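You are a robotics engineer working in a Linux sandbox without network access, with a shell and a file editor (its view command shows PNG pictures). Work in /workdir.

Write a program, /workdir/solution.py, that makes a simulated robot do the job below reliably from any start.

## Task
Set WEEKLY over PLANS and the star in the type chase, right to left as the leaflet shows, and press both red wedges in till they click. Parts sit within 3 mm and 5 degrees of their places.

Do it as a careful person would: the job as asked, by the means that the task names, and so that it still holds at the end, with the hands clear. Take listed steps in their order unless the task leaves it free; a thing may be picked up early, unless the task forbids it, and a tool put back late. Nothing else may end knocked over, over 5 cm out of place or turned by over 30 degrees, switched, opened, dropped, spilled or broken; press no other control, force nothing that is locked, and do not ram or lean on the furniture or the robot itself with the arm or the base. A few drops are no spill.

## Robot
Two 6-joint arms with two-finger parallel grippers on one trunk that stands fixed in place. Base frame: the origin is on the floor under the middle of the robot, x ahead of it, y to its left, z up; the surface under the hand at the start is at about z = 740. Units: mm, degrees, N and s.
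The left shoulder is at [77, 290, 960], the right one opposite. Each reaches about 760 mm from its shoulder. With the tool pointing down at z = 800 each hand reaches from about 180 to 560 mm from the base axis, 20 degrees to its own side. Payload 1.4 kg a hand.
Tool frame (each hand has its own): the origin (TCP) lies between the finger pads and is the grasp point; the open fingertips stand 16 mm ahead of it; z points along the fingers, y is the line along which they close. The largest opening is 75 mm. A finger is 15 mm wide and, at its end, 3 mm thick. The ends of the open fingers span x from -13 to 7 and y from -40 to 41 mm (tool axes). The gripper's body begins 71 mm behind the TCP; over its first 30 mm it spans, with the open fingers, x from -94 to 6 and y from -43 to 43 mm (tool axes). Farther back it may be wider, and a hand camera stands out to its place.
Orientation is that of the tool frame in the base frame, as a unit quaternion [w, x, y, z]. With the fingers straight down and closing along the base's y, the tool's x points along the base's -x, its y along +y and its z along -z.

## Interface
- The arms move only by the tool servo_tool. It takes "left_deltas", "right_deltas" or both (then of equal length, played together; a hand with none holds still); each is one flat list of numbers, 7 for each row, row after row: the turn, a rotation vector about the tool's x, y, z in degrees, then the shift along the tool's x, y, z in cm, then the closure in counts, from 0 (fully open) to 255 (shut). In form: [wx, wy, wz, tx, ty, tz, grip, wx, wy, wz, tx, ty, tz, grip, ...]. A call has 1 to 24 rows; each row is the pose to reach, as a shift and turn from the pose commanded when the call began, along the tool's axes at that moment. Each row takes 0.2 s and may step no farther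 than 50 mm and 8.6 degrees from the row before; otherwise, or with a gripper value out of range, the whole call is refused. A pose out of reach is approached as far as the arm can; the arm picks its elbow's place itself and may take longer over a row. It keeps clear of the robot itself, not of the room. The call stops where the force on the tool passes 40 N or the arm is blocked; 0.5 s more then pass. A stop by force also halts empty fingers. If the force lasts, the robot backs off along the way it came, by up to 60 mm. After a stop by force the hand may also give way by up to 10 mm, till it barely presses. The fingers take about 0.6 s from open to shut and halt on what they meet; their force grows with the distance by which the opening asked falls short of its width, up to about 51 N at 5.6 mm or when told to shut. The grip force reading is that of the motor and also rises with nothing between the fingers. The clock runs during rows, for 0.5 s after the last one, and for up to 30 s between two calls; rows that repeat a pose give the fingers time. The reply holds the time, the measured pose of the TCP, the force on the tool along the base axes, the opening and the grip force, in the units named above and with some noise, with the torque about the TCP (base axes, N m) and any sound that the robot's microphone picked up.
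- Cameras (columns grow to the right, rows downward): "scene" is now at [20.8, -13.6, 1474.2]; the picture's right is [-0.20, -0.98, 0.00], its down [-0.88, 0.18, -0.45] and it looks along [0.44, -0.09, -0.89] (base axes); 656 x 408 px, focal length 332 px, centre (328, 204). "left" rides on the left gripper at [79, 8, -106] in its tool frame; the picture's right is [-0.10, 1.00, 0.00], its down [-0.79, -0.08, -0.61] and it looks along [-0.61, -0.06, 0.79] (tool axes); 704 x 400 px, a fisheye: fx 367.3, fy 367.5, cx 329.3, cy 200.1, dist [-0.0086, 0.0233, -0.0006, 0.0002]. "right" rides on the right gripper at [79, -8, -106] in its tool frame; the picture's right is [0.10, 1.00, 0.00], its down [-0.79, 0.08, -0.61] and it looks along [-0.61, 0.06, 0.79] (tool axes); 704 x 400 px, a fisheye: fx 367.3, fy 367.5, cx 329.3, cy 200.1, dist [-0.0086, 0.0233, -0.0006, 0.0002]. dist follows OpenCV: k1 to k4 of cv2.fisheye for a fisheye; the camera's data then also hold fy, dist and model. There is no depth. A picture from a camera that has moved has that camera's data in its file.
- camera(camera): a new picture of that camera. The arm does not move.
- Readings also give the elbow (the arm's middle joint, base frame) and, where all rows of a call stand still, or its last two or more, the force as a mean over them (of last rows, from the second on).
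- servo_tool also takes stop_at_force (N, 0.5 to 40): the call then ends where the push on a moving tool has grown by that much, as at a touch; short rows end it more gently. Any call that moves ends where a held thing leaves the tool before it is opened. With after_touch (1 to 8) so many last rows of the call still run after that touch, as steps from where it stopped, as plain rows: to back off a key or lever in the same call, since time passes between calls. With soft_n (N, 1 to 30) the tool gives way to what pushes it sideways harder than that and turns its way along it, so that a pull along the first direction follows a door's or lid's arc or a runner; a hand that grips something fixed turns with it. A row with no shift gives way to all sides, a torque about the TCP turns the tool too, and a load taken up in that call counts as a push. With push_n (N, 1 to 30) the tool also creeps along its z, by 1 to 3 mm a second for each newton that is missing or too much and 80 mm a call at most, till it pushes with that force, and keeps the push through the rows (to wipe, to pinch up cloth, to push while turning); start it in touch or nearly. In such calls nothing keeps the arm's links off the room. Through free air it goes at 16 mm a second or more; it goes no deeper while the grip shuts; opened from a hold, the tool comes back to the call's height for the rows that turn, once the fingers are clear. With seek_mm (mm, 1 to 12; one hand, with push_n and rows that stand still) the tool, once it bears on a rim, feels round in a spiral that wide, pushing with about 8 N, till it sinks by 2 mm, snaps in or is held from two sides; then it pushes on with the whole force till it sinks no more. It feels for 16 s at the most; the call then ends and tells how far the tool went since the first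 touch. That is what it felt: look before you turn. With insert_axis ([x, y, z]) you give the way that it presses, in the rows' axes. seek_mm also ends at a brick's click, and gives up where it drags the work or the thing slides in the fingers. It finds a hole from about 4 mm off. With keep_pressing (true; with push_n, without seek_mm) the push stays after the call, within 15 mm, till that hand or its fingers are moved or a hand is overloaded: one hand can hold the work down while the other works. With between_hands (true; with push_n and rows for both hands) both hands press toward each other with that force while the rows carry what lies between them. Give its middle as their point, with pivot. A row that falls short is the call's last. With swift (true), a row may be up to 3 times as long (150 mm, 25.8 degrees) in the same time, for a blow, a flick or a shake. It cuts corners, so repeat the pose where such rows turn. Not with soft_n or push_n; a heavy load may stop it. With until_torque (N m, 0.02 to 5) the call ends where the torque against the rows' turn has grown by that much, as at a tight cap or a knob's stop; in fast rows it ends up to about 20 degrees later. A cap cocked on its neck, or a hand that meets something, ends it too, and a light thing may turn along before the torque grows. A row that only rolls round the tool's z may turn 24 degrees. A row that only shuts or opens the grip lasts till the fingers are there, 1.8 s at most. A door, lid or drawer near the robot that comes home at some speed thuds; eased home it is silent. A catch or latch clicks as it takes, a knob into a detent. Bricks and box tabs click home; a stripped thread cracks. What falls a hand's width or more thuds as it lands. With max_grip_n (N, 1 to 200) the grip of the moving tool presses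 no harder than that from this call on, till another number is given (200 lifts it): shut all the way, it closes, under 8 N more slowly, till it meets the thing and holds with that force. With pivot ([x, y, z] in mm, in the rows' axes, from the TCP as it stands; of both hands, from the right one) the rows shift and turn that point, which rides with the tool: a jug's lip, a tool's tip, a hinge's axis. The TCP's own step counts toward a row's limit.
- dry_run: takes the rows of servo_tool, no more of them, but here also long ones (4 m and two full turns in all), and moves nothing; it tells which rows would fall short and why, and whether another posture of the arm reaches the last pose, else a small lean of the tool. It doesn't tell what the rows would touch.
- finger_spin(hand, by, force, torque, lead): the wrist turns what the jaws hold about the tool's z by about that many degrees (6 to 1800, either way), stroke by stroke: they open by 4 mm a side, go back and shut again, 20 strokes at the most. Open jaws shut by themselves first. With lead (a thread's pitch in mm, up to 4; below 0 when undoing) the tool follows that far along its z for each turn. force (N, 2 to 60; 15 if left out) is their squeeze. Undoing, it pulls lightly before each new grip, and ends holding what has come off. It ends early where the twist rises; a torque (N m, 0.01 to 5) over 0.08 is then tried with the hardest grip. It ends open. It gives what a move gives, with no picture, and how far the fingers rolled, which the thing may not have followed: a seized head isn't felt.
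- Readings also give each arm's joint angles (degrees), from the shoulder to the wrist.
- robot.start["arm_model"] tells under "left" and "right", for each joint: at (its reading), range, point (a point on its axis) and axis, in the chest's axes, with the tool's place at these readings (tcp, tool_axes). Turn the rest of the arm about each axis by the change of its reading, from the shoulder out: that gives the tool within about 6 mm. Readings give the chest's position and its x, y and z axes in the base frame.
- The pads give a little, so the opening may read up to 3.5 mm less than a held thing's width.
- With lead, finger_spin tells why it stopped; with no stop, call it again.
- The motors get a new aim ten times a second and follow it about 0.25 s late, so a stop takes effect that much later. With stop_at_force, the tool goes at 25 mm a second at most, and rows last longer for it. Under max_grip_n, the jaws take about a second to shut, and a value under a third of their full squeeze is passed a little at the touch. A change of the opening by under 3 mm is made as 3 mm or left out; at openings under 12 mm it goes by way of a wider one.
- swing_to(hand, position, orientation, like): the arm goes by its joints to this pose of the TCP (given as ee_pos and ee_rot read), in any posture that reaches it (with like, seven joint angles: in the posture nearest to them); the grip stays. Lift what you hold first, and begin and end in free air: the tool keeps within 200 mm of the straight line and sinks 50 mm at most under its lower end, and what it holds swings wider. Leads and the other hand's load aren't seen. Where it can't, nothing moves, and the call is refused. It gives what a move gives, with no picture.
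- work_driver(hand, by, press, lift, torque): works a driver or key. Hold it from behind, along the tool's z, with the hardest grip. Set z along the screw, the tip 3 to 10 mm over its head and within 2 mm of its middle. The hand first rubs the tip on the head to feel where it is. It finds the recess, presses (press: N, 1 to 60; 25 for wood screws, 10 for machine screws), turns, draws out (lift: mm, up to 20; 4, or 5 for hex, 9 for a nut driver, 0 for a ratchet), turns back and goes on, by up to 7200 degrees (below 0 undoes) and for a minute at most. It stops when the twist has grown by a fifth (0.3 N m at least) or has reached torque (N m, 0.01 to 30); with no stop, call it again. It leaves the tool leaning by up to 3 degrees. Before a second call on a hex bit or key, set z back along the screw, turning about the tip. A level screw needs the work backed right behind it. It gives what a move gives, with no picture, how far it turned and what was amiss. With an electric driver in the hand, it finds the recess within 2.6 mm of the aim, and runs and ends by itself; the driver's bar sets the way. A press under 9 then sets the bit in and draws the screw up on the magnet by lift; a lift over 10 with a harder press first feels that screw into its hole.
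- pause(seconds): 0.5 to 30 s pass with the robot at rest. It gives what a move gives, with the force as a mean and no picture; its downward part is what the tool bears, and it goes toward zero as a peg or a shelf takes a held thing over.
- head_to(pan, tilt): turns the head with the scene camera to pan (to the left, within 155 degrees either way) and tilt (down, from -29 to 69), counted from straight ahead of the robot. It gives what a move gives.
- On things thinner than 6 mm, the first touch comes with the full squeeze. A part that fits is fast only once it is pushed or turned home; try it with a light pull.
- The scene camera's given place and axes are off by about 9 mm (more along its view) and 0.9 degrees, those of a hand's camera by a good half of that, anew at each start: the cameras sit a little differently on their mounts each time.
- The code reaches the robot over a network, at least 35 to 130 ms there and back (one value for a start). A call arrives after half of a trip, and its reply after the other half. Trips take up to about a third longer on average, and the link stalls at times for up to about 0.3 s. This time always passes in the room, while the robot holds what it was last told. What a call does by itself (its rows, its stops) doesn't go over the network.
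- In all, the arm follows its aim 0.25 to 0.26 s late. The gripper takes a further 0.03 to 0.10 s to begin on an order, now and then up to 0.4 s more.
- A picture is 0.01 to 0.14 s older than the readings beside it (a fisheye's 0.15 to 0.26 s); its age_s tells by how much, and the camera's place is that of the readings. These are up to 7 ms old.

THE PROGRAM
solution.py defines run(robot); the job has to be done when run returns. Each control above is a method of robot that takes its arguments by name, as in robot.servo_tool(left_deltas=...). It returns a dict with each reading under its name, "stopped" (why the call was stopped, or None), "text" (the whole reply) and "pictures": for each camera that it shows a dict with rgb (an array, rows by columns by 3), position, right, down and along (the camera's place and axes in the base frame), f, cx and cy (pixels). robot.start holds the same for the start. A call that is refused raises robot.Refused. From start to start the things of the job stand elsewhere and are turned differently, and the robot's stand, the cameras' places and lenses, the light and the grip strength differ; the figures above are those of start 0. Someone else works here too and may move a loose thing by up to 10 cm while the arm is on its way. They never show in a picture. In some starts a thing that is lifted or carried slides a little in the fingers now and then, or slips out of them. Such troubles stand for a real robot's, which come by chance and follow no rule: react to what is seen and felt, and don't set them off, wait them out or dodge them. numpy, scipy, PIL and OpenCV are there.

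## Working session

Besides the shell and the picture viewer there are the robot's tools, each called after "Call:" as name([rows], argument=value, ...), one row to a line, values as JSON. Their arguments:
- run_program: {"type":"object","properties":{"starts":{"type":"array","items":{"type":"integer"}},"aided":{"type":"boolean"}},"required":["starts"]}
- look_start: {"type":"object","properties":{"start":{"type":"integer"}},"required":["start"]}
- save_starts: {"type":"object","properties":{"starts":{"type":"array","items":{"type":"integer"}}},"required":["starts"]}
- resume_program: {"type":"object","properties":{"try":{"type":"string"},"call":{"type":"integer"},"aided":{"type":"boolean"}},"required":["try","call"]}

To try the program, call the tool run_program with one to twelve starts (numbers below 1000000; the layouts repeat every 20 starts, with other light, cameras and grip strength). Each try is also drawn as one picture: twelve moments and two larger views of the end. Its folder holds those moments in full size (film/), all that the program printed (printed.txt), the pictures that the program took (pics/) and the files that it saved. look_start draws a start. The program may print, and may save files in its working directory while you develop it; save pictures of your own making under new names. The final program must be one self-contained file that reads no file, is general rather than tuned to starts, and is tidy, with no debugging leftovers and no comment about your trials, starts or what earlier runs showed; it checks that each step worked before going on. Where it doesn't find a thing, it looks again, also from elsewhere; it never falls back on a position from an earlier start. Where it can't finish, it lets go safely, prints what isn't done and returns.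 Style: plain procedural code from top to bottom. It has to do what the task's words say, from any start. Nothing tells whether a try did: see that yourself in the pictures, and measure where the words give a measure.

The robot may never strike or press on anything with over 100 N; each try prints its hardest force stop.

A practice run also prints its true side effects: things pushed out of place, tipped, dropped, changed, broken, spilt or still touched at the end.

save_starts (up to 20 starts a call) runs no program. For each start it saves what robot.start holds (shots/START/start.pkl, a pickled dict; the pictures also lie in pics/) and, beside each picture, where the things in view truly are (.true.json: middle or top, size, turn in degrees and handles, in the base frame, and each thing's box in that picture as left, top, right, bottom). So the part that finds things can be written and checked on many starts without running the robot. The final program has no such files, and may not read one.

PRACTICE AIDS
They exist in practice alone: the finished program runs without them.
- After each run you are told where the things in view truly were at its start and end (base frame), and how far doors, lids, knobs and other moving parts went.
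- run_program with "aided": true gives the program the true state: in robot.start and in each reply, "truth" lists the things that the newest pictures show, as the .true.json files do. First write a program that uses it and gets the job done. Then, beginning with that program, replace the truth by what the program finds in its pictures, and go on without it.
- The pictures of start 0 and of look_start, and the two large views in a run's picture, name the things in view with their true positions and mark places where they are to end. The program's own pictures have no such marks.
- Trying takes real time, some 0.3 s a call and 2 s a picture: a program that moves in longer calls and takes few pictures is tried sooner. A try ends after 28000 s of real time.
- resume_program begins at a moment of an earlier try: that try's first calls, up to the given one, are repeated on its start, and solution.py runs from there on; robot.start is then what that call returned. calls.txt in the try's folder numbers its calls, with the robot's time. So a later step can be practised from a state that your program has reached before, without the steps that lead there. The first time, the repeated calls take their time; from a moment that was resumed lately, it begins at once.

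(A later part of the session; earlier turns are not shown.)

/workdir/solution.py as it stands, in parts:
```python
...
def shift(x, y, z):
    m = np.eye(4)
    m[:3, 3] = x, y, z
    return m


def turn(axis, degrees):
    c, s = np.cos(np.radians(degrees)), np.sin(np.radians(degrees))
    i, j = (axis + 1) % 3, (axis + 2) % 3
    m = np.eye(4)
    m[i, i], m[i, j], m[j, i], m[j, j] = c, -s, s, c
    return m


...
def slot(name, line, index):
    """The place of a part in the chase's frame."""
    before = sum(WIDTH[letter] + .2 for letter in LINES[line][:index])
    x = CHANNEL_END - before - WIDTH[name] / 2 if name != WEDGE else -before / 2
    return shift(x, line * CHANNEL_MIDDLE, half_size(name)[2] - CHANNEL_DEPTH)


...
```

Call:
run_program(starts=[412,413,414,415,416,417,418,419,423,427,430,437])

```text
start 412: the program ran to its end; ended at 1019 s after 537 calls; force stops 0; side effects: none; picture: runs/041_start412/film.png
truly, at the start (base frame, mm): type chase middle [402.0, -83.0, 750.0], turned -173.0 degrees; letter w type block middle [429.0, 266.0, 758.0], turned 58.0 degrees; letter e type block middle [498.0, -373.0, 758.0], turned 32.0 degrees; letter e type block middle [509.0, 250.0, 758.0], turned -1.0 degrees; letter k type block middle [481.0, -308.0, 758.0], turned -118.0 degrees; letter l type block middle [329.0, -236.0, 758.0], turned 58.0 degrees; letter y type block middle [375.0, 139.0, 758.0], turned -147.0 degrees; letter p type block middle [364.0, 184.0, 758.0], turned 7.0 degrees; letter l type block middle [274.0, -281.0, 758.0], turned 153.0 degrees; letter a type block middle [401.0, -391.0, 758.0], turned -155.0 degrees; letter n type block middle [266.0, 239.0, 758.0], turned -2.0 degrees; letter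 s type block middle [280.0, -216.0, 758.0], turned -65.0 degrees; star type block middle [426.0, 191.0, 758.0], turned 145.0 degrees; locking wedge middle [269.0, 303.0, 756.0], turned -129.0 degrees; locking wedge middle [298.0, 150.0, 756.0], turned -116.0 degrees; letter m type block middle [374.0, -249.0, 758.0], turned -90.0 degrees
truly, at the end (base frame, mm): type chase middle [402.0, -83.0, 750.0], turned -174.0 degrees; letter w type block middle [345.0, -115.0, 762.0], turned -174.0 degrees; letter e type block middle [388.0, -110.0, 762.0], turned -174.0 degrees; letter e type block middle [369.0, -113.0, 762.0], turned -174.0 degrees; letter k type block middle [409.0, -108.0, 762.0], turned -174.0 degrees; letter l type block middle [354.0, -62.0, 762.0], turned -174.0 degrees; letter y type block middle [450.0, -104.0, 762.0], turned -174.0 degrees; letter p type block middle [335.0, -64.0, 762.0], turned -174.0 degrees; letter l type block middle [430.0, -106.0, 762.0], turned -174.0 degrees; letter a type block middle [375.0, -60.0, 762.0], turned -174.0 degrees; letter n type block middle [398.0, -57.0, 762.0], turned 6.0 degrees; letter s type block middle [419.0, -55.0, 762.0], turned -174.0 degrees; star type block middle [441.0, -52.0, 762.0], turned -174.0 degrees; locking wedge middle [464.0, -50.0, 761.0], turned 6.0 degrees; locking wedge middle [470.0, -101.0, 761.0], turned -174.0 degrees; letter r type block middle [300.0, -395.0, 758.0], turned -84.0 degrees
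Both lines are set and locked.

start 413: the program ran to its end; ended at 970 s after 477 calls; force stops 0; side effects: none; picture: runs/041_start413/film.png
truly, at the start (base frame, mm): type chase middle [315.0, -48.0, 750.0], turned 111.0 degrees; letter w type block middle [322.0, 297.0, 758.0], turned 30.0 degrees; letter e type block middle [449.0, -390.0, 758.0], turned -76.0 degrees; letter e type block middle [362.0, 214.0, 758.0], turned 34.0 degrees; letter k type block middle [261.0, -317.0, 758.0], turned 72.0 degrees; letter l type block middle [341.0, -202.0, 752.0], turned -81.0 degrees; letter y type block middle [256.0, 331.0, 758.0], turned -86.0 degrees; letter p type block middle [437.0, 251.0, 758.0], turned -81.0 degrees; letter l type block middle [334.0, -406.0, 758.0], turned 46.0 degrees; letter a type block middle [393.0, -335.0, 758.0], turned -173.0 degrees; letter n type block middle [374.0, 166.0, 758.0], turned -35.0 degrees; letter s type block middle [302.0, -265.0, 758.0], turned -98.0 degrees; star type block middle [290.0, 247.0, 758.0], turned -29.0 degrees; locking wedge middle [239.0, 244.0, 756.0], turned -171.0 degrees; locking wedge middle [314.0, 139.0, 756.0], turned -49.0 degrees; letter t type block middle [266.0, 292.0, 758.0], turned -95.0 degrees
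truly, at the end (base frame, mm): type chase middle [315.0, -48.0, 750.0], turned 111.0 degrees; letter w type block middle [269.0, -1.0, 762.0], turned 111.0 degrees; letter e type block middle [278.0, -23.0, 762.0], turned 111.0 degrees; letter e type block middle [285.0, -41.0, 762.0], turned 111.0 degrees; letter k type block middle [292.0, -61.0, 762.0], turned 111.0 degrees; letter l type block middle [300.0, -80.0, 762.0], turned 111.0 degrees; letter y type block middle [306.0, -99.0, 762.0], turned 111.0 degrees; letter p type block middle [317.0, 22.0, 762.0], turned 111.0 degrees; letter l type block middle [324.0, 4.0, 762.0], turned 111.0 degrees; letter a type block middle [331.0, -16.0, 762.0], turned 111.0 degrees; letter n type block middle [339.0, -38.0, 762.0], turned -69.0 degrees; letter s type block middle [347.0, -58.0, 762.0], turned 111.0 degrees; star type block middle [354.0, -79.0, 762.0], turned 111.0 degrees; locking wedge middle [363.0, -100.0, 761.0], turned -69.0 degrees; locking wedge middle [314.0, -119.0, 761.0], turned -69.0 degrees; letter r type block middle [255.0, -428.0, 758.0], turned -91.0 degrees
Both lines are set and locked.

start 414: the program ran to its end; ended at 1074 s after 570 calls; force stops 0; side effects: none; picture: runs/041_start414/film.png
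truly, at the start (base frame, mm): type chase middle [447.0, -52.0, 750.0], turned 54.0 degrees; letter w type block middle [410.0, 309.0, 758.0], turned -102.0 degrees; letter e type block middle [538.0, -295.0, 758.0], turned -172.0 degrees; letter e type block middle [463.0, 205.0, 758.0], turned -163.0 degrees; letter k type block middle [536.0, -359.0, 758.0], turned 153.0 degrees; letter l type block middle [491.0, -263.0, 758.0], turned 97.0 degrees; letter y type block middle [559.0, 290.0, 758.0], turned 85.0 degrees; letter p type block middle [518.0, 327.0, 758.0], turned -121.0 degrees; letter l type block middle [406.0, -253.0, 758.0], turned 179.0 degrees; letter a type block middle [359.0, -316.0, 758.0], turned 178.0 degrees; letter n type block middle [367.0, 168.0, 758.0], turned -151.0 degrees; letter s type block middle [444.0, -451.0, 758.0], turned 151.0 degrees; star type block middle [455.0, 298.0, 758.0], turned 171.0 degrees; locking wedge middle [356.0, 251.0, 756.0], turned -95.0 degrees; locking wedge middle [319.0, 167.0, 756.0], turned 119.0 degrees; letter r type block middle [359.0, -420.0, 758.0], turned -90.0 degrees
truly, at the end (base frame, mm): type chase middle [443.0, -49.0, 750.0], turned 52.0 degrees; letter w type block middle [460.0, 14.0, 762.0], turned 52.0 degrees; letter e type block middle [433.0, -20.0, 762.0], turned 52.0 degrees; letter e type block middle [445.0, -5.0, 762.0], turned 52.0 degrees; letter k type block middle [420.0, -37.0, 762.0], turned 52.0 degrees; letter l type block middle [407.0, -53.0, 762.0], turned 52.0 degrees; letter y type block middle [395.0, -69.0, 762.0], turned 52.0 degrees; letter p type block middle [503.0, -14.0, 762.0], turned 52.0 degrees; letter l type block middle [492.0,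 -29.0, 762.0], turned 52.0 degrees; letter a type block middle [478.0, -46.0, 762.0], turned 52.0 degrees; letter n type block middle [464.0, -64.0, 762.0], turned -128.0 degrees; letter s type block middle [451.0, -81.0, 762.0], turned 52.0 degrees; star type block middle [438.0, -99.0, 762.0], turned 52.0 degrees; locking wedge middle [382.0, -85.0, 761.0], turned 52.0 degrees; locking wedge middle [423.0, -117.0, 761.0], turned 52.0 degrees; letter r type block middle [359.0, -420.0, 758.0], turned -90.0 degrees
Both lines are set and locked.

start 415: the program ran to its end; ended at 875 s after 461 calls; force stops 0; side effects: none; picture: runs/041_start415/film.png
truly, at the start (base frame, mm): type chase middle [351.0, 15.0, 750.0], turned 177.0 degrees; letter w type block middle [338.0, 378.0, 758.0], turned 14.0 degrees; letter e type block middle [411.0, -247.0, 758.0], turned -118.0 degrees; letter e type block middle [415.0, 423.0, 758.0], turned -174.0 degrees; letter k type block middle [324.0, -287.0, 758.0], turned 110.0 degrees; letter l type block middle [391.0, -324.0, 758.0], turned 12.0 degrees; letter y type block middle [319.0, 266.0, 758.0], turned 37.0 degrees; letter p type block middle [437.0, 375.0, 758.0], turned 159.0 degrees; letter l type block middle [466.0, -225.0, 758.0], turned -145.0 degrees; letter a type block middle [443.0, -151.0, 758.0], turned -15.0 degrees; letter n type block middle [359.0, 223.0, 758.0], turned -170.0 degrees; letter s type block middle [233.0, -187.0, 758.0], turned -148.0 degrees; star type block middle [297.0, 219.0, 758.0], turned -62.0 degrees; locking wedge middle [237.0, 318.0, 756.0], turned 126.0 degrees; locking wedge middle [243.0, 217.0, 756.0], turned 4.0 degrees; letter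 r type block middle [275.0, -304.0, 758.0], turned -86.0 degrees
truly, at the end (base frame, mm): type chase middle [351.0, 15.0, 750.0], turned 177.0 degrees; letter w type block middle [289.0, -8.0, 762.0], turned 177.0 degrees; letter e type block middle [333.0, -10.0, 762.0], turned 177.0 degrees; letter e type block middle [313.0, -9.0, 762.0], turned 177.0 degrees; letter k type block middle [354.0, -11.0, 762.0], turned 177.0 degrees; letter l type block middle [306.0, 44.0, 762.0], turned 177.0 degrees; letter y type block middle [394.0, -13.0, 762.0], turned 177.0 degrees; letter p type block middle [287.0, 44.0, 762.0], turned 177.0 degrees; letter l type block middle [374.0, -12.0, 762.0], turned 177.0 degrees; letter a type block middle [327.0, 43.0, 762.0], turned 177.0 degrees; letter n type block middle [351.0, 41.0, 762.0], turned 177.0 degrees; letter s type block middle [372.0, 40.0, 762.0], turned 177.0 degrees; star type block middle [394.0, 39.0, 762.0], turned 177.0 degrees; locking wedge middle [417.0, 38.0, 761.0], turned 177.0 degrees; locking wedge middle [415.0, -14.0, 761.0], turned -2.0 degrees; letter t type block middle [255.0, 388.0, 758.0], turned -88.0 degrees
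Both lines are set and locked.

start 416: the program ran to its end; ended at 893 s after 455 calls; force stops 0; side effects: none; picture: runs/041_start416/film.png
truly, at the start (base frame, mm): type chase middle [352.0, -5.0, 750.0], turned 28.0 degrees; letter w type block middle [362.0, 340.0, 758.0], turned -160.0 degrees; letter e type block middle [449.0, -305.0, 758.0], turned 179.0 degrees; letter e type block middle [331.0, 390.0, 758.0], turned -162.0 degrees; letter k type block middle [245.0, -219.0, 758.0], turned 35.0 degrees; letter l type block middle [394.0, -305.0, 758.0], turned 121.0 degrees; letter y type block middle [375.0, 237.0, 758.0], turned -118.0 degrees; letter p type block middle [461.0, 369.0, 758.0], turned 178.0 degrees; letter l type block middle [328.0, -401.0, 758.0], turned -115.0 degrees; letter a type block middle [214.0, -334.0, 758.0], turned 68.0 degrees; letter n type block middle [409.0, 349.0, 758.0], turned -113.0 degrees; letter s type block middle [303.0, -267.0, 758.0], turned 41.0 degrees; star type block middle [446.0, 225.0, 758.0], turned 159.0 degrees; locking wedge middle [275.0, 253.0, 756.0], turned 53.0 degrees; locking wedge middle [274.0, 180.0, 756.0], turned -77.0 degrees; first type tray middle [335.0, 282.0, 745.0], turned -91.0 degrees
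truly, at the end (base frame, mm): type chase middle [352.0, -3.0, 750.0], turned 27.0 degrees; letter w type block middle [394.0, 47.0, 762.0], turned 27.0 degrees; letter e type block middle [355.0, 27.0, 762.0], turned 27.0 degrees; letter e type block middle [372.0, 36.0, 762.0], turned 27.0 degrees; letter k type block middle [336.0, 18.0, 762.0], turned 27.0 degrees; letter l type block middle [404.0, -6.0, 762.0], turned 27.0 degrees; letter y type block middle [300.0, -1.0, 762.0], turned 28.0 degrees; letter p type block middle [421.0, 3.0, 762.0], turned 27.0 degrees; letter l type block middle [318.0, 9.0, 762.0], turned 27.0 degrees; letter a type block middle [385.0, -15.0, 762.0], turned 27.0 degrees; letter n type block middle [364.0, -26.0, 762.0], turned -153.0 degrees; letter s type block middle [346.0, -36.0, 762.0], turned 27.0 degrees; star type block middle [326.0, -46.0, 762.0], turned 27.0 degrees; locking wedge middle [305.0, -56.0, 761.0], turned 28.0 degrees; locking wedge middle [281.0, -10.0, 761.0], turned 28.0 degrees; letter t type block middle [258.0, 354.0, 758.0], turned -95.0 degrees
Both lines are set and locked.

start 417: the program ran to its end; ended at 1063 s after 557 calls; force stops 0; side effects: none; picture: runs/041_start417/film.png
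truly, at the start (base frame, mm): type chase middle [515.0, -86.0, 750.0], turned -12.0 degrees; letter w type block middle [447.0, 232.0, 758.0], turned -173.0 degrees; letter e type block middle [499.0, -370.0, 758.0], turned -120.0 degrees; letter e type block middle [512.0, 167.0, 758.0], turned 180.0 degrees; letter k type block middle [512.0, -446.0, 758.0], turned -92.0 degrees; letter l type block middle [569.0, -325.0, 758.0], turned -147.0 degrees; letter y type block middle [542.0, 108.0, 758.0], turned -26.0 degrees; letter p type block middle [455.0, 174.0, 758.0], turned 56.0 degrees; letter l type block middle [492.0, -526.0, 752.0], turned 68.0 degrees; letter a type block middle [549.0, -401.0, 758.0], turned 113.0 degrees; letter n type block middle [614.0, 344.0, 752.0], turned 18.0 degrees; letter s type block middle [361.0, -283.0, 758.0], turned -74.0 degrees; star type block middle [590.0, 87.0, 758.0], turned 17.0 degrees; locking wedge middle [390.0, 165.0, 756.0], turned -164.0 degrees; locking wedge middle [395.0, 77.0, 756.0], turned -28.0 degrees; letter r type block middle [399.0, -436.0, 758.0], turned -86.0 degrees
truly, at the end (base frame, mm): type chase middle [515.0, -88.0, 750.0], turned -12.0 degrees; letter w type block middle [579.0, -75.0, 762.0], turned -12.0 degrees; letter e type block middle [556.0, -70.0, 762.0], turned -12.0 degrees; letter e type block middle [537.0, -66.0, 762.0], turned -12.0 degrees; letter k type block middle [516.0, -62.0, 762.0], turned -12.0 degrees; letter l type block middle [554.0, -122.0, 762.0], turned -12.0 degrees; letter y type block middle [476.0, -53.0, 762.0], turned -12.0 degrees; letter p type block middle [573.0, -126.0, 762.0], turned -12.0 degrees; letter l type block middle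 [496.0, -57.0, 762.0], turned -12.0 degrees; letter a type block middle [534.0, -118.0, 762.0], turned -12.0 degrees; letter n type block middle [511.0, -113.0, 762.0], turned 168.0 degrees; letter s type block middle [490.0, -109.0, 762.0], turned -12.0 degrees; star type block middle [468.0, -104.0, 762.0], turned -12.0 degrees; locking wedge middle [456.0, -49.0, 761.0], turned 169.0 degrees; locking wedge middle [446.0, -100.0, 761.0], turned 169.0 degrees; letter r type block middle [399.0, -436.0, 758.0], turned -86.0 degrees
Both lines are set and locked.

start 418: the program ran to its end; ended at 1127 s after 555 calls; force stops 0; side effects: none; picture: runs/041_start418/film.png
truly, at the start (base frame, mm): type chase middle [487.0, -88.0, 750.0], turned 145.0 degrees; letter w type block middle [386.0, 285.0, 758.0], turned 11.0 degrees; letter e type block middle [451.0, -437.0, 758.0], turned 68.0 degrees; letter e type block middle [592.0, 54.0, 750.0], turned 148.0 degrees; letter k type block middle [473.0, -375.0, 758.0], turned 0.0 degrees; letter l type block middle [596.0, -481.0, 752.0], turned 122.0 degrees; letter y type block middle [303.0, 165.0, 758.0], turned 108.0 degrees; letter p type block middle [493.0, 110.0, 758.0], turned -111.0 degrees; letter l type block middle [504.0, -455.0, 758.0], turned -133.0 degrees; letter a type block middle [543.0, -301.0, 758.0], turned -52.0 degrees; letter n type block middle [411.0, 147.0, 758.0], turned -109.0 degrees; letter s type block middle [412.0, -332.0, 758.0], turned -96.0 degrees; star type block middle [339.0, 116.0, 758.0], turned 164.0 degrees; locking wedge middle [408.0, 204.0, 756.0], turned -159.0 degrees; locking wedge middle [379.0, 48.0, 750.0], turned -151.0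 degrees; letter t type block middle [341.0, 268.0, 758.0], turned -91.0 degrees
truly, at the end (base frame, mm): type chase middle [486.0, -90.0, 750.0], turned 144.0 degrees; letter w type block middle [422.0, -76.0, 762.0], turned 144.0 degrees; letter e type block middle [441.0, -90.0, 762.0], turned 144.0 degrees; letter e type block middle [457.0, -102.0, 762.0], turned 144.0 degrees; letter k type block middle [474.0, -114.0, 762.0], turned 144.0 degrees; letter l type block middle [464.0, -42.0, 762.0], turned 144.0 degrees; letter y type block middle [507.0, -138.0, 762.0], turned 144.0 degrees; letter p type block middle [448.0, -31.0, 762.0], turned 144.0 degrees; letter l type block middle [491.0, -126.0, 762.0], turned 144.0 degrees; letter a type block middle [481.0, -55.0, 762.0], turned 144.0 degrees; letter n type block middle [500.0, -68.0, 762.0], turned 144.0 degrees; letter s type block middle [517.0, -81.0, 762.0], turned 144.0 degrees; star type block middle [535.0, -94.0, 762.0], turned 144.0 degrees; locking wedge middle [524.0, -150.0, 761.0], turned -36.0 degrees; locking wedge middle [554.0, -108.0, 761.0], turned 144.0 degrees; letter r type block middle [362.0, -419.0, 758.0], turned -91.0 degrees
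Both lines are set and locked.

start 419: the program ran to its end; ended at 882 s after 474 calls; force stops 0; side effects: none; picture: runs/041_start419/film.png
truly, at the start (base frame, mm): type chase middle [414.0, 33.0, 750.0], turned 7.0 degrees; letter w type block middle [514.0, 347.0, 758.0], turned 118.0 degrees; letter e type block middle [536.0, -193.0, 758.0], turned 172.0 degrees; letter e type block middle [524.0, 290.0, 758.0], turned -140.0 degrees; letter k type block middle [521.0, -387.0, 752.0], turned 93.0 degrees; letter l type block middle [324.0, -156.0, 758.0], turned -5.0 degrees; letter y type block middle [441.0, 257.0, 758.0], turned -1.0 degrees; letter p type block middle [385.0, 193.0, 758.0], turned 118.0 degrees; letter l type block middle [400.0, -195.0, 758.0], turned 43.0 degrees; letter a type block middle [459.0, -321.0, 758.0], turned 133.0 degrees; letter n type block middle [572.0, 278.0, 758.0], turned 11.0 degrees; letter s type block middle [379.0, -115.0, 758.0], turned 25.0 degrees; star type block middle [510.0, 190.0, 758.0], turned -177.0 degrees; locking wedge middle [407.0, 327.0, 756.0], turned 93.0 degrees; locking wedge middle [380.0, 266.0, 756.0], turned 176.0 degrees; letter r type block middle [366.0, -297.0, 758.0], turned -88.0 degrees
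truly, at the end (base frame, mm): type chase middle [414.0, 33.0, 750.0], turned 7.0 degrees; letter w type block middle [471.0, 66.0, 762.0], turned 7.0 degrees; letter e type block middle [447.0, 63.0, 762.0], turned 7.0 degrees; letter e type block middle [427.0, 60.0, 762.0], turned 7.0 degrees; letter k type block middle [406.0, 58.0, 762.0], turned 7.0 degrees; letter l type block middle [462.0, 13.0, 762.0], turned 7.0 degrees; letter y type block middle [366.0, 53.0, 762.0], turned 7.0 degrees; letter p type block middle [481.0, 15.0, 762.0], turned 7.0 degrees; letter l type block middle [386.0, 56.0, 762.0], turned 7.0 degrees; letter a type block middle [442.0, 10.0, 762.0], turned 7.0 degrees; letter n type block middle [418.0, 7.0, 762.0], turned 7.0 degrees; letter s type block middle [397.0, 4.0, 762.0], turned 7.0 degrees; star type block middle [375.0, 2.0, 762.0], turned 7.0 degrees; locking wedge middle [346.0, 51.0, 761.0], turned 6.0 degrees; locking wedge middle [352.0, -1.0, 761.0], turned -173.0 degrees; letter t type block middle [382.0, 374.0, 758.0], turned -95.0 degrees
Both lines are set and locked.

start 423: the program ran to its end; ended at 959 s after 489 calls; force stops 0; side effects: none; picture: runs/041_start423/film.png
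truly, at the start (base frame, mm): type chase middle [278.0, 25.0, 750.0], turned 55.0 degrees; letter w type block middle [317.0, 431.0, 758.0], turned 62.0 degrees; letter e type block middle [382.0, -230.0, 758.0], turned 84.0 degrees; letter e type block middle [289.0, 227.0, 758.0], turned 116.0 degrees; letter k type block middle [289.0, -297.0, 758.0], turned 142.0 degrees; letter l type block middle [400.0, -179.0, 758.0], turned -19.0 degrees; letter y type block middle [453.0, 376.0, 758.0], turned -129.0 degrees; letter p type block middle [465.0, 309.0, 758.0], turned 71.0 degrees; letter l type block middle [224.0, -193.0, 758.0], turned 45.0 degrees; letter a type block middle [335.0, -278.0, 758.0], turned -139.0 degrees; letter n type block middle [417.0, 324.0, 758.0], turned -67.0 degrees; letter s type block middle [276.0, -173.0, 758.0], turned -177.0 degrees; star type block middle [337.0, 309.0, 758.0], turned 6.0 degrees; locking wedge middle [291.0, 345.0, 756.0], turned -131.0 degrees; locking wedge middle [270.0, 264.0, 756.0], turned -86.0 degrees; first type tray middle [344.0, 340.0, 745.0], turned -86.0 degrees
truly, at the end (base frame, mm): type chase middle [312.0, 26.0, 750.0], turned 55.0 degrees; letter w type block middle [325.0, 90.0, 762.0], turned 55.0 degrees; letter e type block middle [312.0, 70.0, 762.0], turned 55.0 degrees; letter e type block middle [301.0, 54.0, 762.0], turned 55.0 degrees; letter k type block middle [288.0, 37.0, 762.0], turned 55.0 degrees; letter l type block middle [277.0, 20.0, 762.0], turned 55.0 degrees; letter y type block middle [265.0, 4.0, 762.0], turned 55.0 degrees; letter p type block middle [370.0, 65.0, 762.0], turned 55.0 degrees; letter l type block middle [359.0, 49.0, 762.0], turned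 55.0 degrees; letter a type block middle [347.0, 32.0, 762.0], turned 55.0 degrees; letter n type block middle [334.0, 12.0, 762.0], turned 56.0 degrees; letter s type block middle [322.0, -5.0, 762.0], turned 56.0 degrees; star type block middle [310.0, -24.0, 762.0], turned 56.0 degrees; locking wedge middle [297.0, -43.0, 761.0], turned -124.0 degrees; locking wedge middle [254.0, -13.0, 760.0], turned 55.0 degrees; letter t type block middle [262.0, 407.0, 758.0], turned -91.0 degrees
Both lines are set and locked.

start 427: the program ran to its end; ended at 1245 s after 624 calls; force stops 0; side effects: none; picture: runs/041_start427/film.png
truly, at the start (base frame, mm): type chase middle [375.0, -50.0, 750.0], turned 170.0 degrees; letter w type block middle [440.0, 277.0, 758.0], turned 87.0 degrees; letter e type block middle [497.0, -468.0, 758.0], turned -29.0 degrees; letter e type block middle [413.0, 321.0, 758.0], turned 40.0 degrees; letter k type block middle [348.0, -369.0, 758.0], turned 5.0 degrees; letter l type block middle [500.0, -280.0, 758.0], turned -68.0 degrees; letter y type block middle [426.0, 163.0, 758.0], turned -13.0 degrees; letter p type block middle [424.0, 55.0, 752.0], turned 88.0 degrees; letter l type block middle [557.0, -380.0, 758.0], turned -50.0 degrees; letter a type block middle [468.0, -387.0, 758.0], turned -2.0 degrees; letter n type block middle [555.0, 282.0, 758.0], turned 96.0 degrees; letter s type block middle [562.0, -196.0, 749.0], turned 85.0 degrees; star type block middle [503.0, 258.0, 758.0], turned -33.0 degrees; locking wedge middle [392.0, 218.0, 756.0], turned -76.0 degrees; locking wedge middle [386.0, 128.0, 756.0], turned 40.0 degrees; letter t type block middle [366.0, 290.0,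 758.0], turned -90.0 degrees
truly, at the end (base frame, mm): type chase middle [375.0, -50.0, 750.0], turned 170.0 degrees; letter w type block middle [311.0, -65.0, 762.0], turned 170.0 degrees; letter e type block middle [335.0, -69.0, 762.0], turned 170.0 degrees; letter e type block middle [354.0, -72.0, 762.0], turned 170.0 degrees; letter k type block middle [375.0, -76.0, 762.0], turned 170.0 degrees; letter l type block middle [395.0, -80.0, 762.0], turned 170.0 degrees; letter y type block middle [414.0, -83.0, 762.0], turned 170.0 degrees; letter p type block middle [316.0, -13.0, 762.0], turned 170.0 degrees; letter l type block middle [335.0, -16.0, 762.0], turned 170.0 degrees; letter a type block middle [355.0, -20.0, 762.0], turned 170.0 degrees; letter n type block middle [379.0, -24.0, 762.0], turned -10.0 degrees; letter s type block middle [399.0, -28.0, 762.0], turned 170.0 degrees; star type block middle [421.0, -32.0, 762.0], turned 170.0 degrees; locking wedge middle [435.0, -87.0, 761.0], turned -11.0 degrees; locking wedge middle [444.0, -36.0, 761.0], turned -10.0 degrees; letter r type block middle [363.0, -437.0, 758.0], turned -84.0 degrees
Both lines are set and locked.

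start 430: the program ran to its end; ended at 927 s after 458 calls; force stops 0; side effects: none; picture: runs/041_start430/film.png
truly, at the start (base frame, mm): type chase middle [380.0, -7.0, 750.0], turned 39.0 degrees; letter w type block middle [325.0, 207.0, 758.0], turned -130.0 degrees; letter e type block middle [448.0, -384.0, 758.0], turned 92.0 degrees; letter e type block middle [425.0, 170.0, 758.0], turned -74.0 degrees; letter k type block middle [312.0, -314.0, 758.0], turned 63.0 degrees; letter l type block middle [396.0, -378.0, 758.0], turned -20.0 degrees; letter y type block middle [204.0, 317.0, 758.0], turned 157.0 degrees; letter p type block middle [409.0, 216.0, 758.0], turned 57.0 degrees; letter l type block middle [292.0, -425.0, 758.0], turned 29.0 degrees; letter a type block middle [402.0, -432.0, 758.0], turned -35.0 degrees; letter n type block middle [418.0, 261.0, 758.0], turned -84.0 degrees; letter s type block middle [295.0, -222.0, 758.0], turned -9.0 degrees; star type block middle [338.0, 344.0, 758.0], turned -21.0 degrees; locking wedge middle [296.0, 359.0, 755.0], turned -52.0 degrees; locking wedge middle [221.0, 197.0, 756.0], turned 14.0 degrees; letter r type block middle [246.0, -400.0, 758.0], turned -95.0 degrees
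truly, at the end (base frame, mm): type chase middle [379.0, -6.0, 750.0], turned 39.0 degrees; letter w type block middle [409.0, 53.0, 762.0], turned 39.0 degrees; letter e type block middle [375.0, 25.0, 762.0], turned 39.0 degrees; letter e type block middle [390.0, 37.0, 762.0], turned 39.0 degrees; letter k type block middle [359.0, 12.0, 762.0], turned 39.0 degrees; letter l type block middle [431.0, 3.0, 762.0], turned 39.0 degrees; letter y type block middle [327.0, -14.0, 762.0], turned 39.0 degrees; letter p type block middle [445.0, 15.0, 762.0], turned 39.0 degrees; letter l type block middle [343.0, -1.0, 762.0], turned 39.0 degrees; letter a type block middle [414.0, -10.0, 762.0], turned 40.0 degrees; letter n type block middle [396.0, -25.0, 762.0], turned -140.0 degrees; letter s type block middle [380.0, -38.0, 762.0], turned 40.0 degrees; star type block middle [363.0, -53.0, 762.0], turned 39.0 degrees; locking wedge middle [312.0, -27.0, 761.0], turned 40.0 degrees; locking wedge middle [345.0, -67.0, 761.0], turned 39.0 degrees; letter r type block middle [246.0, -400.0, 758.0], turned -95.0 degrees
Both lines are set and locked.

start 437: the program ran to its end; ended at 1057 s after 564 calls; force stops 0; side effects: none; picture: runs/041_start437/film.png
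truly, at the start (base frame, mm): type chase middle [515.0, -86.0, 750.0], turned -12.0 degrees; letter w type block middle [447.0, 232.0, 758.0], turned -173.0 degrees; letter e type block middle [499.0, -370.0, 758.0], turned -120.0 degrees; letter e type block middle [512.0, 167.0, 758.0], turned 180.0 degrees; letter k type block middle [512.0, -446.0, 758.0], turned -92.0 degrees; letter l type block middle [569.0, -325.0, 758.0], turned -147.0 degrees; letter y type block middle [542.0, 108.0, 758.0], turned -26.0 degrees; letter p type block middle [455.0, 174.0, 758.0], turned 56.0 degrees; letter l type block middle [492.0, -526.0, 752.0], turned 68.0 degrees; letter a type block middle [549.0, -401.0, 758.0], turned 113.0 degrees; letter n type block middle [614.0, 344.0, 752.0], turned 18.0 degrees; letter s type block middle [361.0, -283.0, 758.0], turned -74.0 degrees; star type block middle [590.0, 87.0, 758.0], turned 17.0 degrees; locking wedge middle [390.0, 165.0, 756.0], turned -164.0 degrees; locking wedge middle [395.0, 77.0, 756.0], turned -28.0 degrees; letter t type block middle [406.0, 254.0, 758.0], turned -96.0 degrees
truly, at the end (base frame, mm): type chase middle [515.0, -87.0, 750.0], turned -12.0 degrees; letter w type block middle [580.0, -75.0, 762.0], turned -12.0 degrees; letter e type block middle [537.0, -66.0, 762.0], turned -12.0 degrees; letter e type block middle [556.0, -70.0, 762.0], turned -12.0 degrees; letter k type block middle [516.0, -61.0, 762.0], turned -12.0 degrees; letter l type block middle [554.0, -123.0, 762.0], turned -12.0 degrees; letter y type block middle [477.0, -52.0, 762.0], turned -12.0 degrees; letter p type block middle [573.0, -127.0, 762.0], turned -12.0 degrees; letter l type block middle [496.0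, -56.0, 762.0], turned -12.0 degrees; letter a type block middle [534.0, -118.0, 762.0], turned -12.0 degrees; letter n type block middle [511.0, -113.0, 762.0], turned -12.0 degrees; letter s type block middle [490.0, -109.0, 762.0], turned -12.0 degrees; star type block middle [468.0, -103.0, 762.0], turned -12.0 degrees; locking wedge middle [456.0, -48.0, 761.0], turned 168.0 degrees; locking wedge middle [446.0, -99.0, 761.0], turned 167.0 degrees; letter r type block middle [399.0, -437.0, 758.0], turned -86.0 degrees
Both lines are set and locked.
```

```bash
cd /workdir && ls dev runs/040_start400
```

```text
dev:
a.txt
an.py
b.txt
blk.py
cal.pkl
cam.py
chasefits.pkl
e1.py
e2.py
e3.py
e4.py
fing.pkl
gly.pkl
gly0.py
ins.py
kin.py
lay.py
m1.py
m10.py
m11.py
m12.py
m13.py
m14.py
m15.py
m16.py
m17.py
m18.py
m19.py
m2.py
m20.py
m21.py
m22.py
m23.py
m24.py
m3.py
m4.py
m5.py
m6.py
m7.py
m8.py
m9.py
mont.py
obs.pkl
obs2.pkl
s.sh
sm.py
sub.py
t1.py
t10.py
t11.py
t12.py
t2.py
t20.py
t21.py
t22.py
t23.py
t24.py
t25.py
t26.py
t27.py
t28.py
t29.py
t3.py
t30.py
t31.py
t32.py
t33.py
t34.py
t35.py
t36.py
t4.py
t5.py
t6.py
t7.py
t8.py
t9.py
tops.pkl
trk.py
vw.py
wz.py
xlib.py

runs/040_start400:
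calls.txt
film
film.png
pics
printed.txt
solution.py
```

```bash
cd /workdir && cat > dev/meas.py <<'EOF'
import numpy as np, sys
sys.path.insert(0, '/workdir')
import solution as s
D = '''400 411 -49 -42|473 -71 -43|455 -54 -43|441 -41 -43|425 -27 -43|427 -99 -42|396 1 -43|441 -112 -42|410 -13 -43|412 -85 -42|394 -69 -42|379 -55 -42|362 -40 -42|345 -24 138|380 14 138
401 388 -30 -55|444 -65 -55|430 -45 -55|419 -29 -55|407 -11 -55|392 -82 -55|384 22 -55|404 -98 -55|395 6 -55|381 -65 -55|367 -45 -55|355 -28 -56|343 -9 -56|329 10 124|372 39 -55
402 348 -45 -110|351 -110 -110|367 -69 -110|360 -88 -110|374 -49 -110|308 -78 -110|388 -11 -110|301 -97 -110|381 -30 -110|315 -59 -110|323 -36 70|330 -17 -110|338 4 -110|395 8 -110|346 26 70
403 317 25 55|331 90 55|317 70 55|306 54 55|294 36 55|282 20 55|271 3 55|376 64 55|365 48 55|353 31 55|339 11 -125|328 -6 55|315 -24 55|301 -43 -125|259 -14 55
404 304 50 -28|369 44 -28|348 56 -28|331 65 -28|312 75 -28|294 84 -28|277 94 -28|349 -4 -28|332 6 -28|314 15 -28|293 26 152|274 36 -28|254 47 -28|258 103 152|234 57 152
405 402 -39 173|339 -57 173|363 -60 173|383 -63 173|404 -65 173|360 -7 173|444 -70 173|341 -5 173|424 -68 173|381 -10 173|405 -13 -7|425 -15 173|448 -18 173|471 -21 -7|464 -73 -7
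406 460 33 -170|405 -3 -170|448 5 -170|429 2 -170|469 9 -170|411 51 -170|509 15 -170|392 47 -170|489 12 -170|431 55 -170|454 59 -170|475 63 -170|497 66 -170|529 20 -170|520 71 10
407 375 -50 170|311 -65 170|335 -69 170|354 -72 170|375 -76 170|395 -80 170|414 -84 170|316 -13 170|335 -16 170|355 -20 170|379 -24 -10|399 -28 170|421 -32 170|444 -36 -10|435 -87 -11
408 470 -40 146|406 -28 146|426 -42 146|442 -53 146|459 -65 146|476 -76 146|493 -87 146|431 17 146|447 6 146|464 -5 146|484 -19 146|501 -30 146|520 -43 146|539 -56 -34|510 -99 146
409 392 -20 -35|457 -33 -35|437 -19 -35|421 -8 -35|404 4 -35|387 16 -35|370 27 -35|431 -78 -35|415 -67 -35|398 -55 -35|379 -42 145|361 -30 -35|343 -18 -35|353 39 -34|324 -4 -34
410 379 -6 40|409 53 40|375 25 40|390 37 40|359 12 40|431 3 40|327 -14 40|446 16 40|343 -1 40|415 -10 40|396 -25 40|380 -38 40|363 -53 40|345 -67 40|312 -27 42
411 380 36 -107|387 -29 -107|400 13 -107|395 -6 -107|406 33 -107|342 1 -107|418 72 -107|336 -18 -107|412 53 -107|348 20 -107|355 43 -107|361 63 -107|367 85 -107|424 92 73|374 107 -108
412 402 -83 -174|345 -115 -174|388 -110 -174|369 -113 -174|409 -108 -174|354 -62 -174|450 -104 -174|335 -64 -174|430 -106 -174|375 -60 -174|398 -57 6|419 -55 -174|441 -52 -174|464 -50 6|470 -101 -174
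413 315 -48 111|269 -1 111|278 -23 111|285 -41 111|292 -61 111|300 -80 111|306 -99 111|317 22 111|324 4 111|331 -16 111|339 -38 -69|347 -58 111|354 -79 111|363 -100 -69|314 -119 -69
414 443 -49 52|460 14 52|433 -20 52|445 -5 52|420 -37 52|407 -53 52|395 -69 52|503 -14 52|492 -29 52|478 -46 52|464 -64 -128|451 -81 52|438 -99 52|382 -85 52|423 -117 52
415 351 15 177|289 -8 177|333 -10 177|313 -9 177|354 -11 177|306 44 177|394 -13 177|287 44 177|374 -12 177|327 43 177|351 41 177|372 40 177|394 39 177|417 38 177|415 -14 -2
416 352 -3 27|394 47 27|355 27 27|372 36 27|336 18 27|404 -6 27|300 -1 28|421 3 27|318 9 27|385 -15 27|364 -26 -153|346 -36 27|326 -46 27|305 -56 28|281 -10 28
417 515 -88 -12|579 -75 -12|556 -70 -12|537 -66 -12|516 -62 -12|554 -122 -12|476 -53 -12|573 -126 -12|496 -57 -12|534 -118 -12|511 -113 168|490 -109 -12|468 -104 -12|456 -49 169|446 -100 169
418 486 -90 144|422 -76 144|441 -90 144|457 -102 144|474 -114 144|464 -42 144|507 -138 144|448 -31 144|491 -126 144|481 -55 144|500 -68 144|517 -81 144|535 -94 144|524 -150 -36|554 -108 144
419 414 33 7|471 66 7|447 63 7|427 60 7|406 58 7|462 13 7|366 53 7|481 15 7|386 56 7|442 10 7|418 7 7|397 4 7|375 2 7|346 51 6|352 -1 -173
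423 312 26 55|325 90 55|312 70 55|301 54 55|288 37 55|277 20 55|265 4 55|370 65 55|359 49 55|347 32 55|334 12 56|322 -5 56|310 -24 56|297 -43 -124|254 -13 55
427 375 -50 170|311 -65 170|335 -69 170|354 -72 170|375 -76 170|395 -80 170|414 -83 170|316 -13 170|335 -16 170|355 -20 170|379 -24 -10|399 -28 170|421 -32 170|435 -87 -11|444 -36 -10
430 379 -6 39|409 53 39|375 25 39|390 37 39|359 12 39|431 3 39|327 -14 39|445 15 39|343 -1 39|414 -10 40|396 -25 -140|380 -38 40|363 -53 39|312 -27 40|345 -67 39
437 515 -87 -12|580 -75 -12|537 -66 -12|556 -70 -12|516 -61 -12|554 -123 -12|477 -52 -12|573 -127 -12|496 -56 -12|534 -118 -12|511 -113 -12|490 -109 -12|468 -103 -12|456 -48 168|446 -99 167'''
names = list('WEEKLYPLANS*') + ['wedge'] * 2
for row in D.split('\n'):
    start, row = row.split(' ', 1)
    c, *parts = [np.array(p.split(), float) for p in row.split('|')]
    chase = s.shift(c[0], c[1], 0) @ s.turn(2, c[2]); used = set(); worst = []
    for n, p in zip(names, parts):
        d, key = min((np.linalg.norm((chase @ s.slot(*k))[:2, 3] - p[:2]), k) for k in s.PLACES if k[0] == n)
        used.add(key); per = 180 if n in ('N', 'wedge') else 360
        worst.append((d, abs((p[2] - c[2] + per / 2) % per - per / 2)))
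    print(start, len(used), np.round(np.max(worst, 0), 1))
EOF
python3 dev/meas.py; md5sum solution.py runs/041_start437/solution.py; cat runs/04[01]_*/printed.txt | sort | uniq -c
```

```text
400 14 [1.1 1. ]
401 14 [1.5 1. ]
402 14 [1.7 0. ]
403 14 [1.2 0. ]
404 14 [0.9 0. ]
405 14 [1.6 0. ]
406 14 [1.3 0. ]
407 14 [1.2 1. ]
408 14 [1.8 0. ]
409 14 [1.1 1. ]
410 14 [1.3 2. ]
411 14 [1.7 1. ]
412 14 [1.3 0. ]
413 14 [1.6 0. ]
414 14 [1.8 0. ]
415 14 [0.7 1. ]
416 14 [1.7 1. ]
417 14 [1.4 1. ]
418 14 [1.2 0. ]
419 14 [1.1 1. ]
423 14 [1.3 1. ]
427 14 [1.2 1. ]
430 14 [1.3 1. ]
437 14 [1.2 1. ]
12dde03545ff9e6e5b9d566314988700  solution.py
12dde03545ff9e6e5b9d566314988700  runs/041_start437/solution.py
     24 Both lines are set and locked.
```

View /workdir/runs/041_start437/film.png

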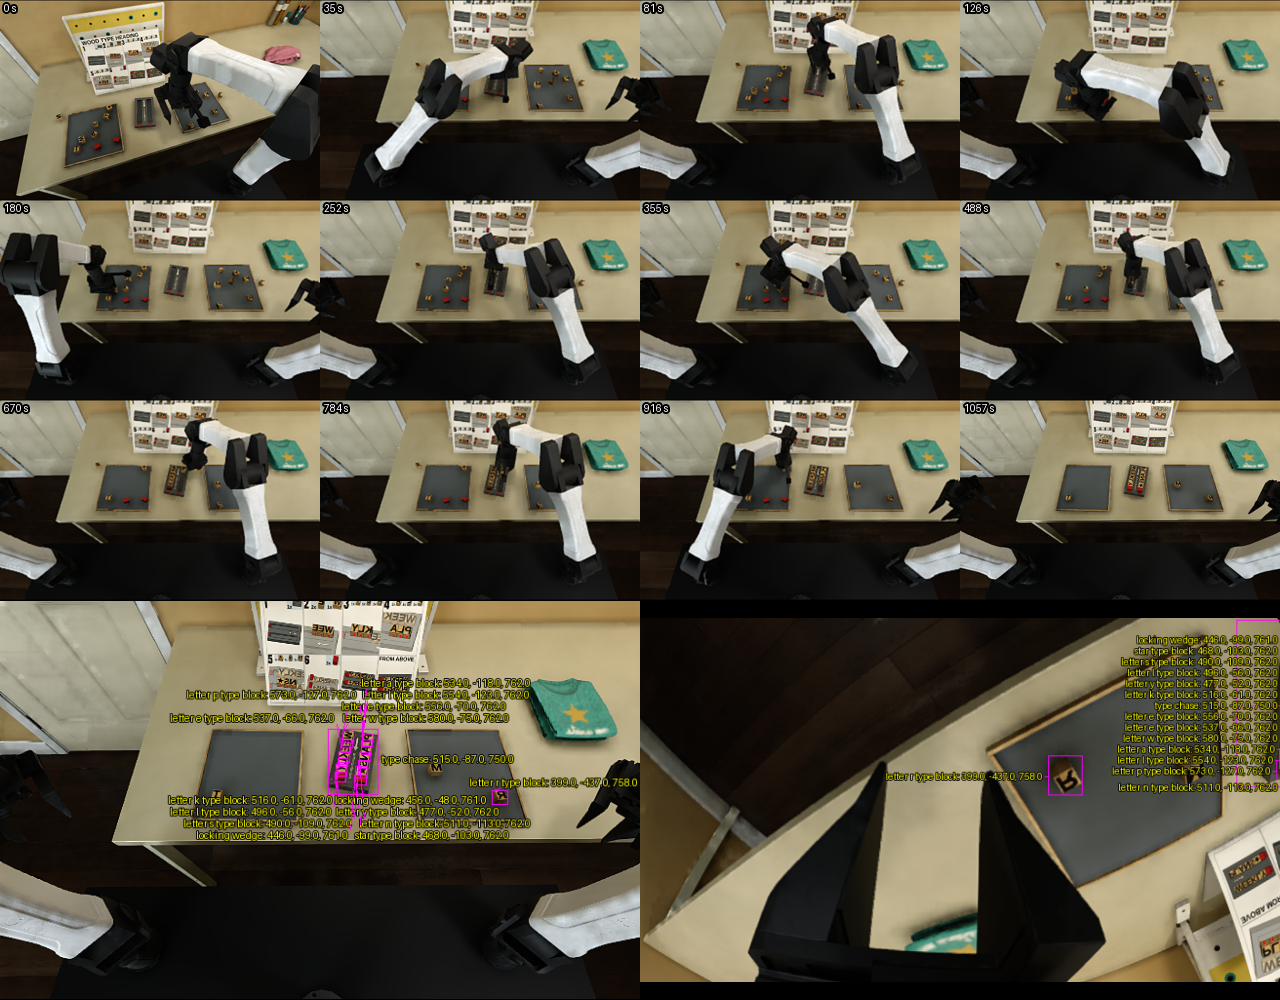

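```bash
cd /workdir && md5sum solution.py /tmp/final_f.py && python3 -m py_compile solution.py && echo compiled && wc -l solution.py && grep -nE "truth|open\(|pickle|imwrite|\.save\(|np\.load|json" solution.py; ls runs | tail -30
```

```text
12dde03545ff9e6e5b9d566314988700  solution.py
12dde03545ff9e6e5b9d566314988700  /tmp/final_f.py
compiled
1980 solution.py
039_start337
039_start338
039_start339
039_start343
039_start347
039_start350
040_start400
040_start401
040_start402
040_start403
040_start404
040_start405
040_start406
040_start407
040_start408
040_start409
040_start410
040_start411
041_start412
041_start413
041_start414
041_start415
041_start416
041_start417
041_start418
041_start419
041_start423
041_start427
041_start430
041_start437
```

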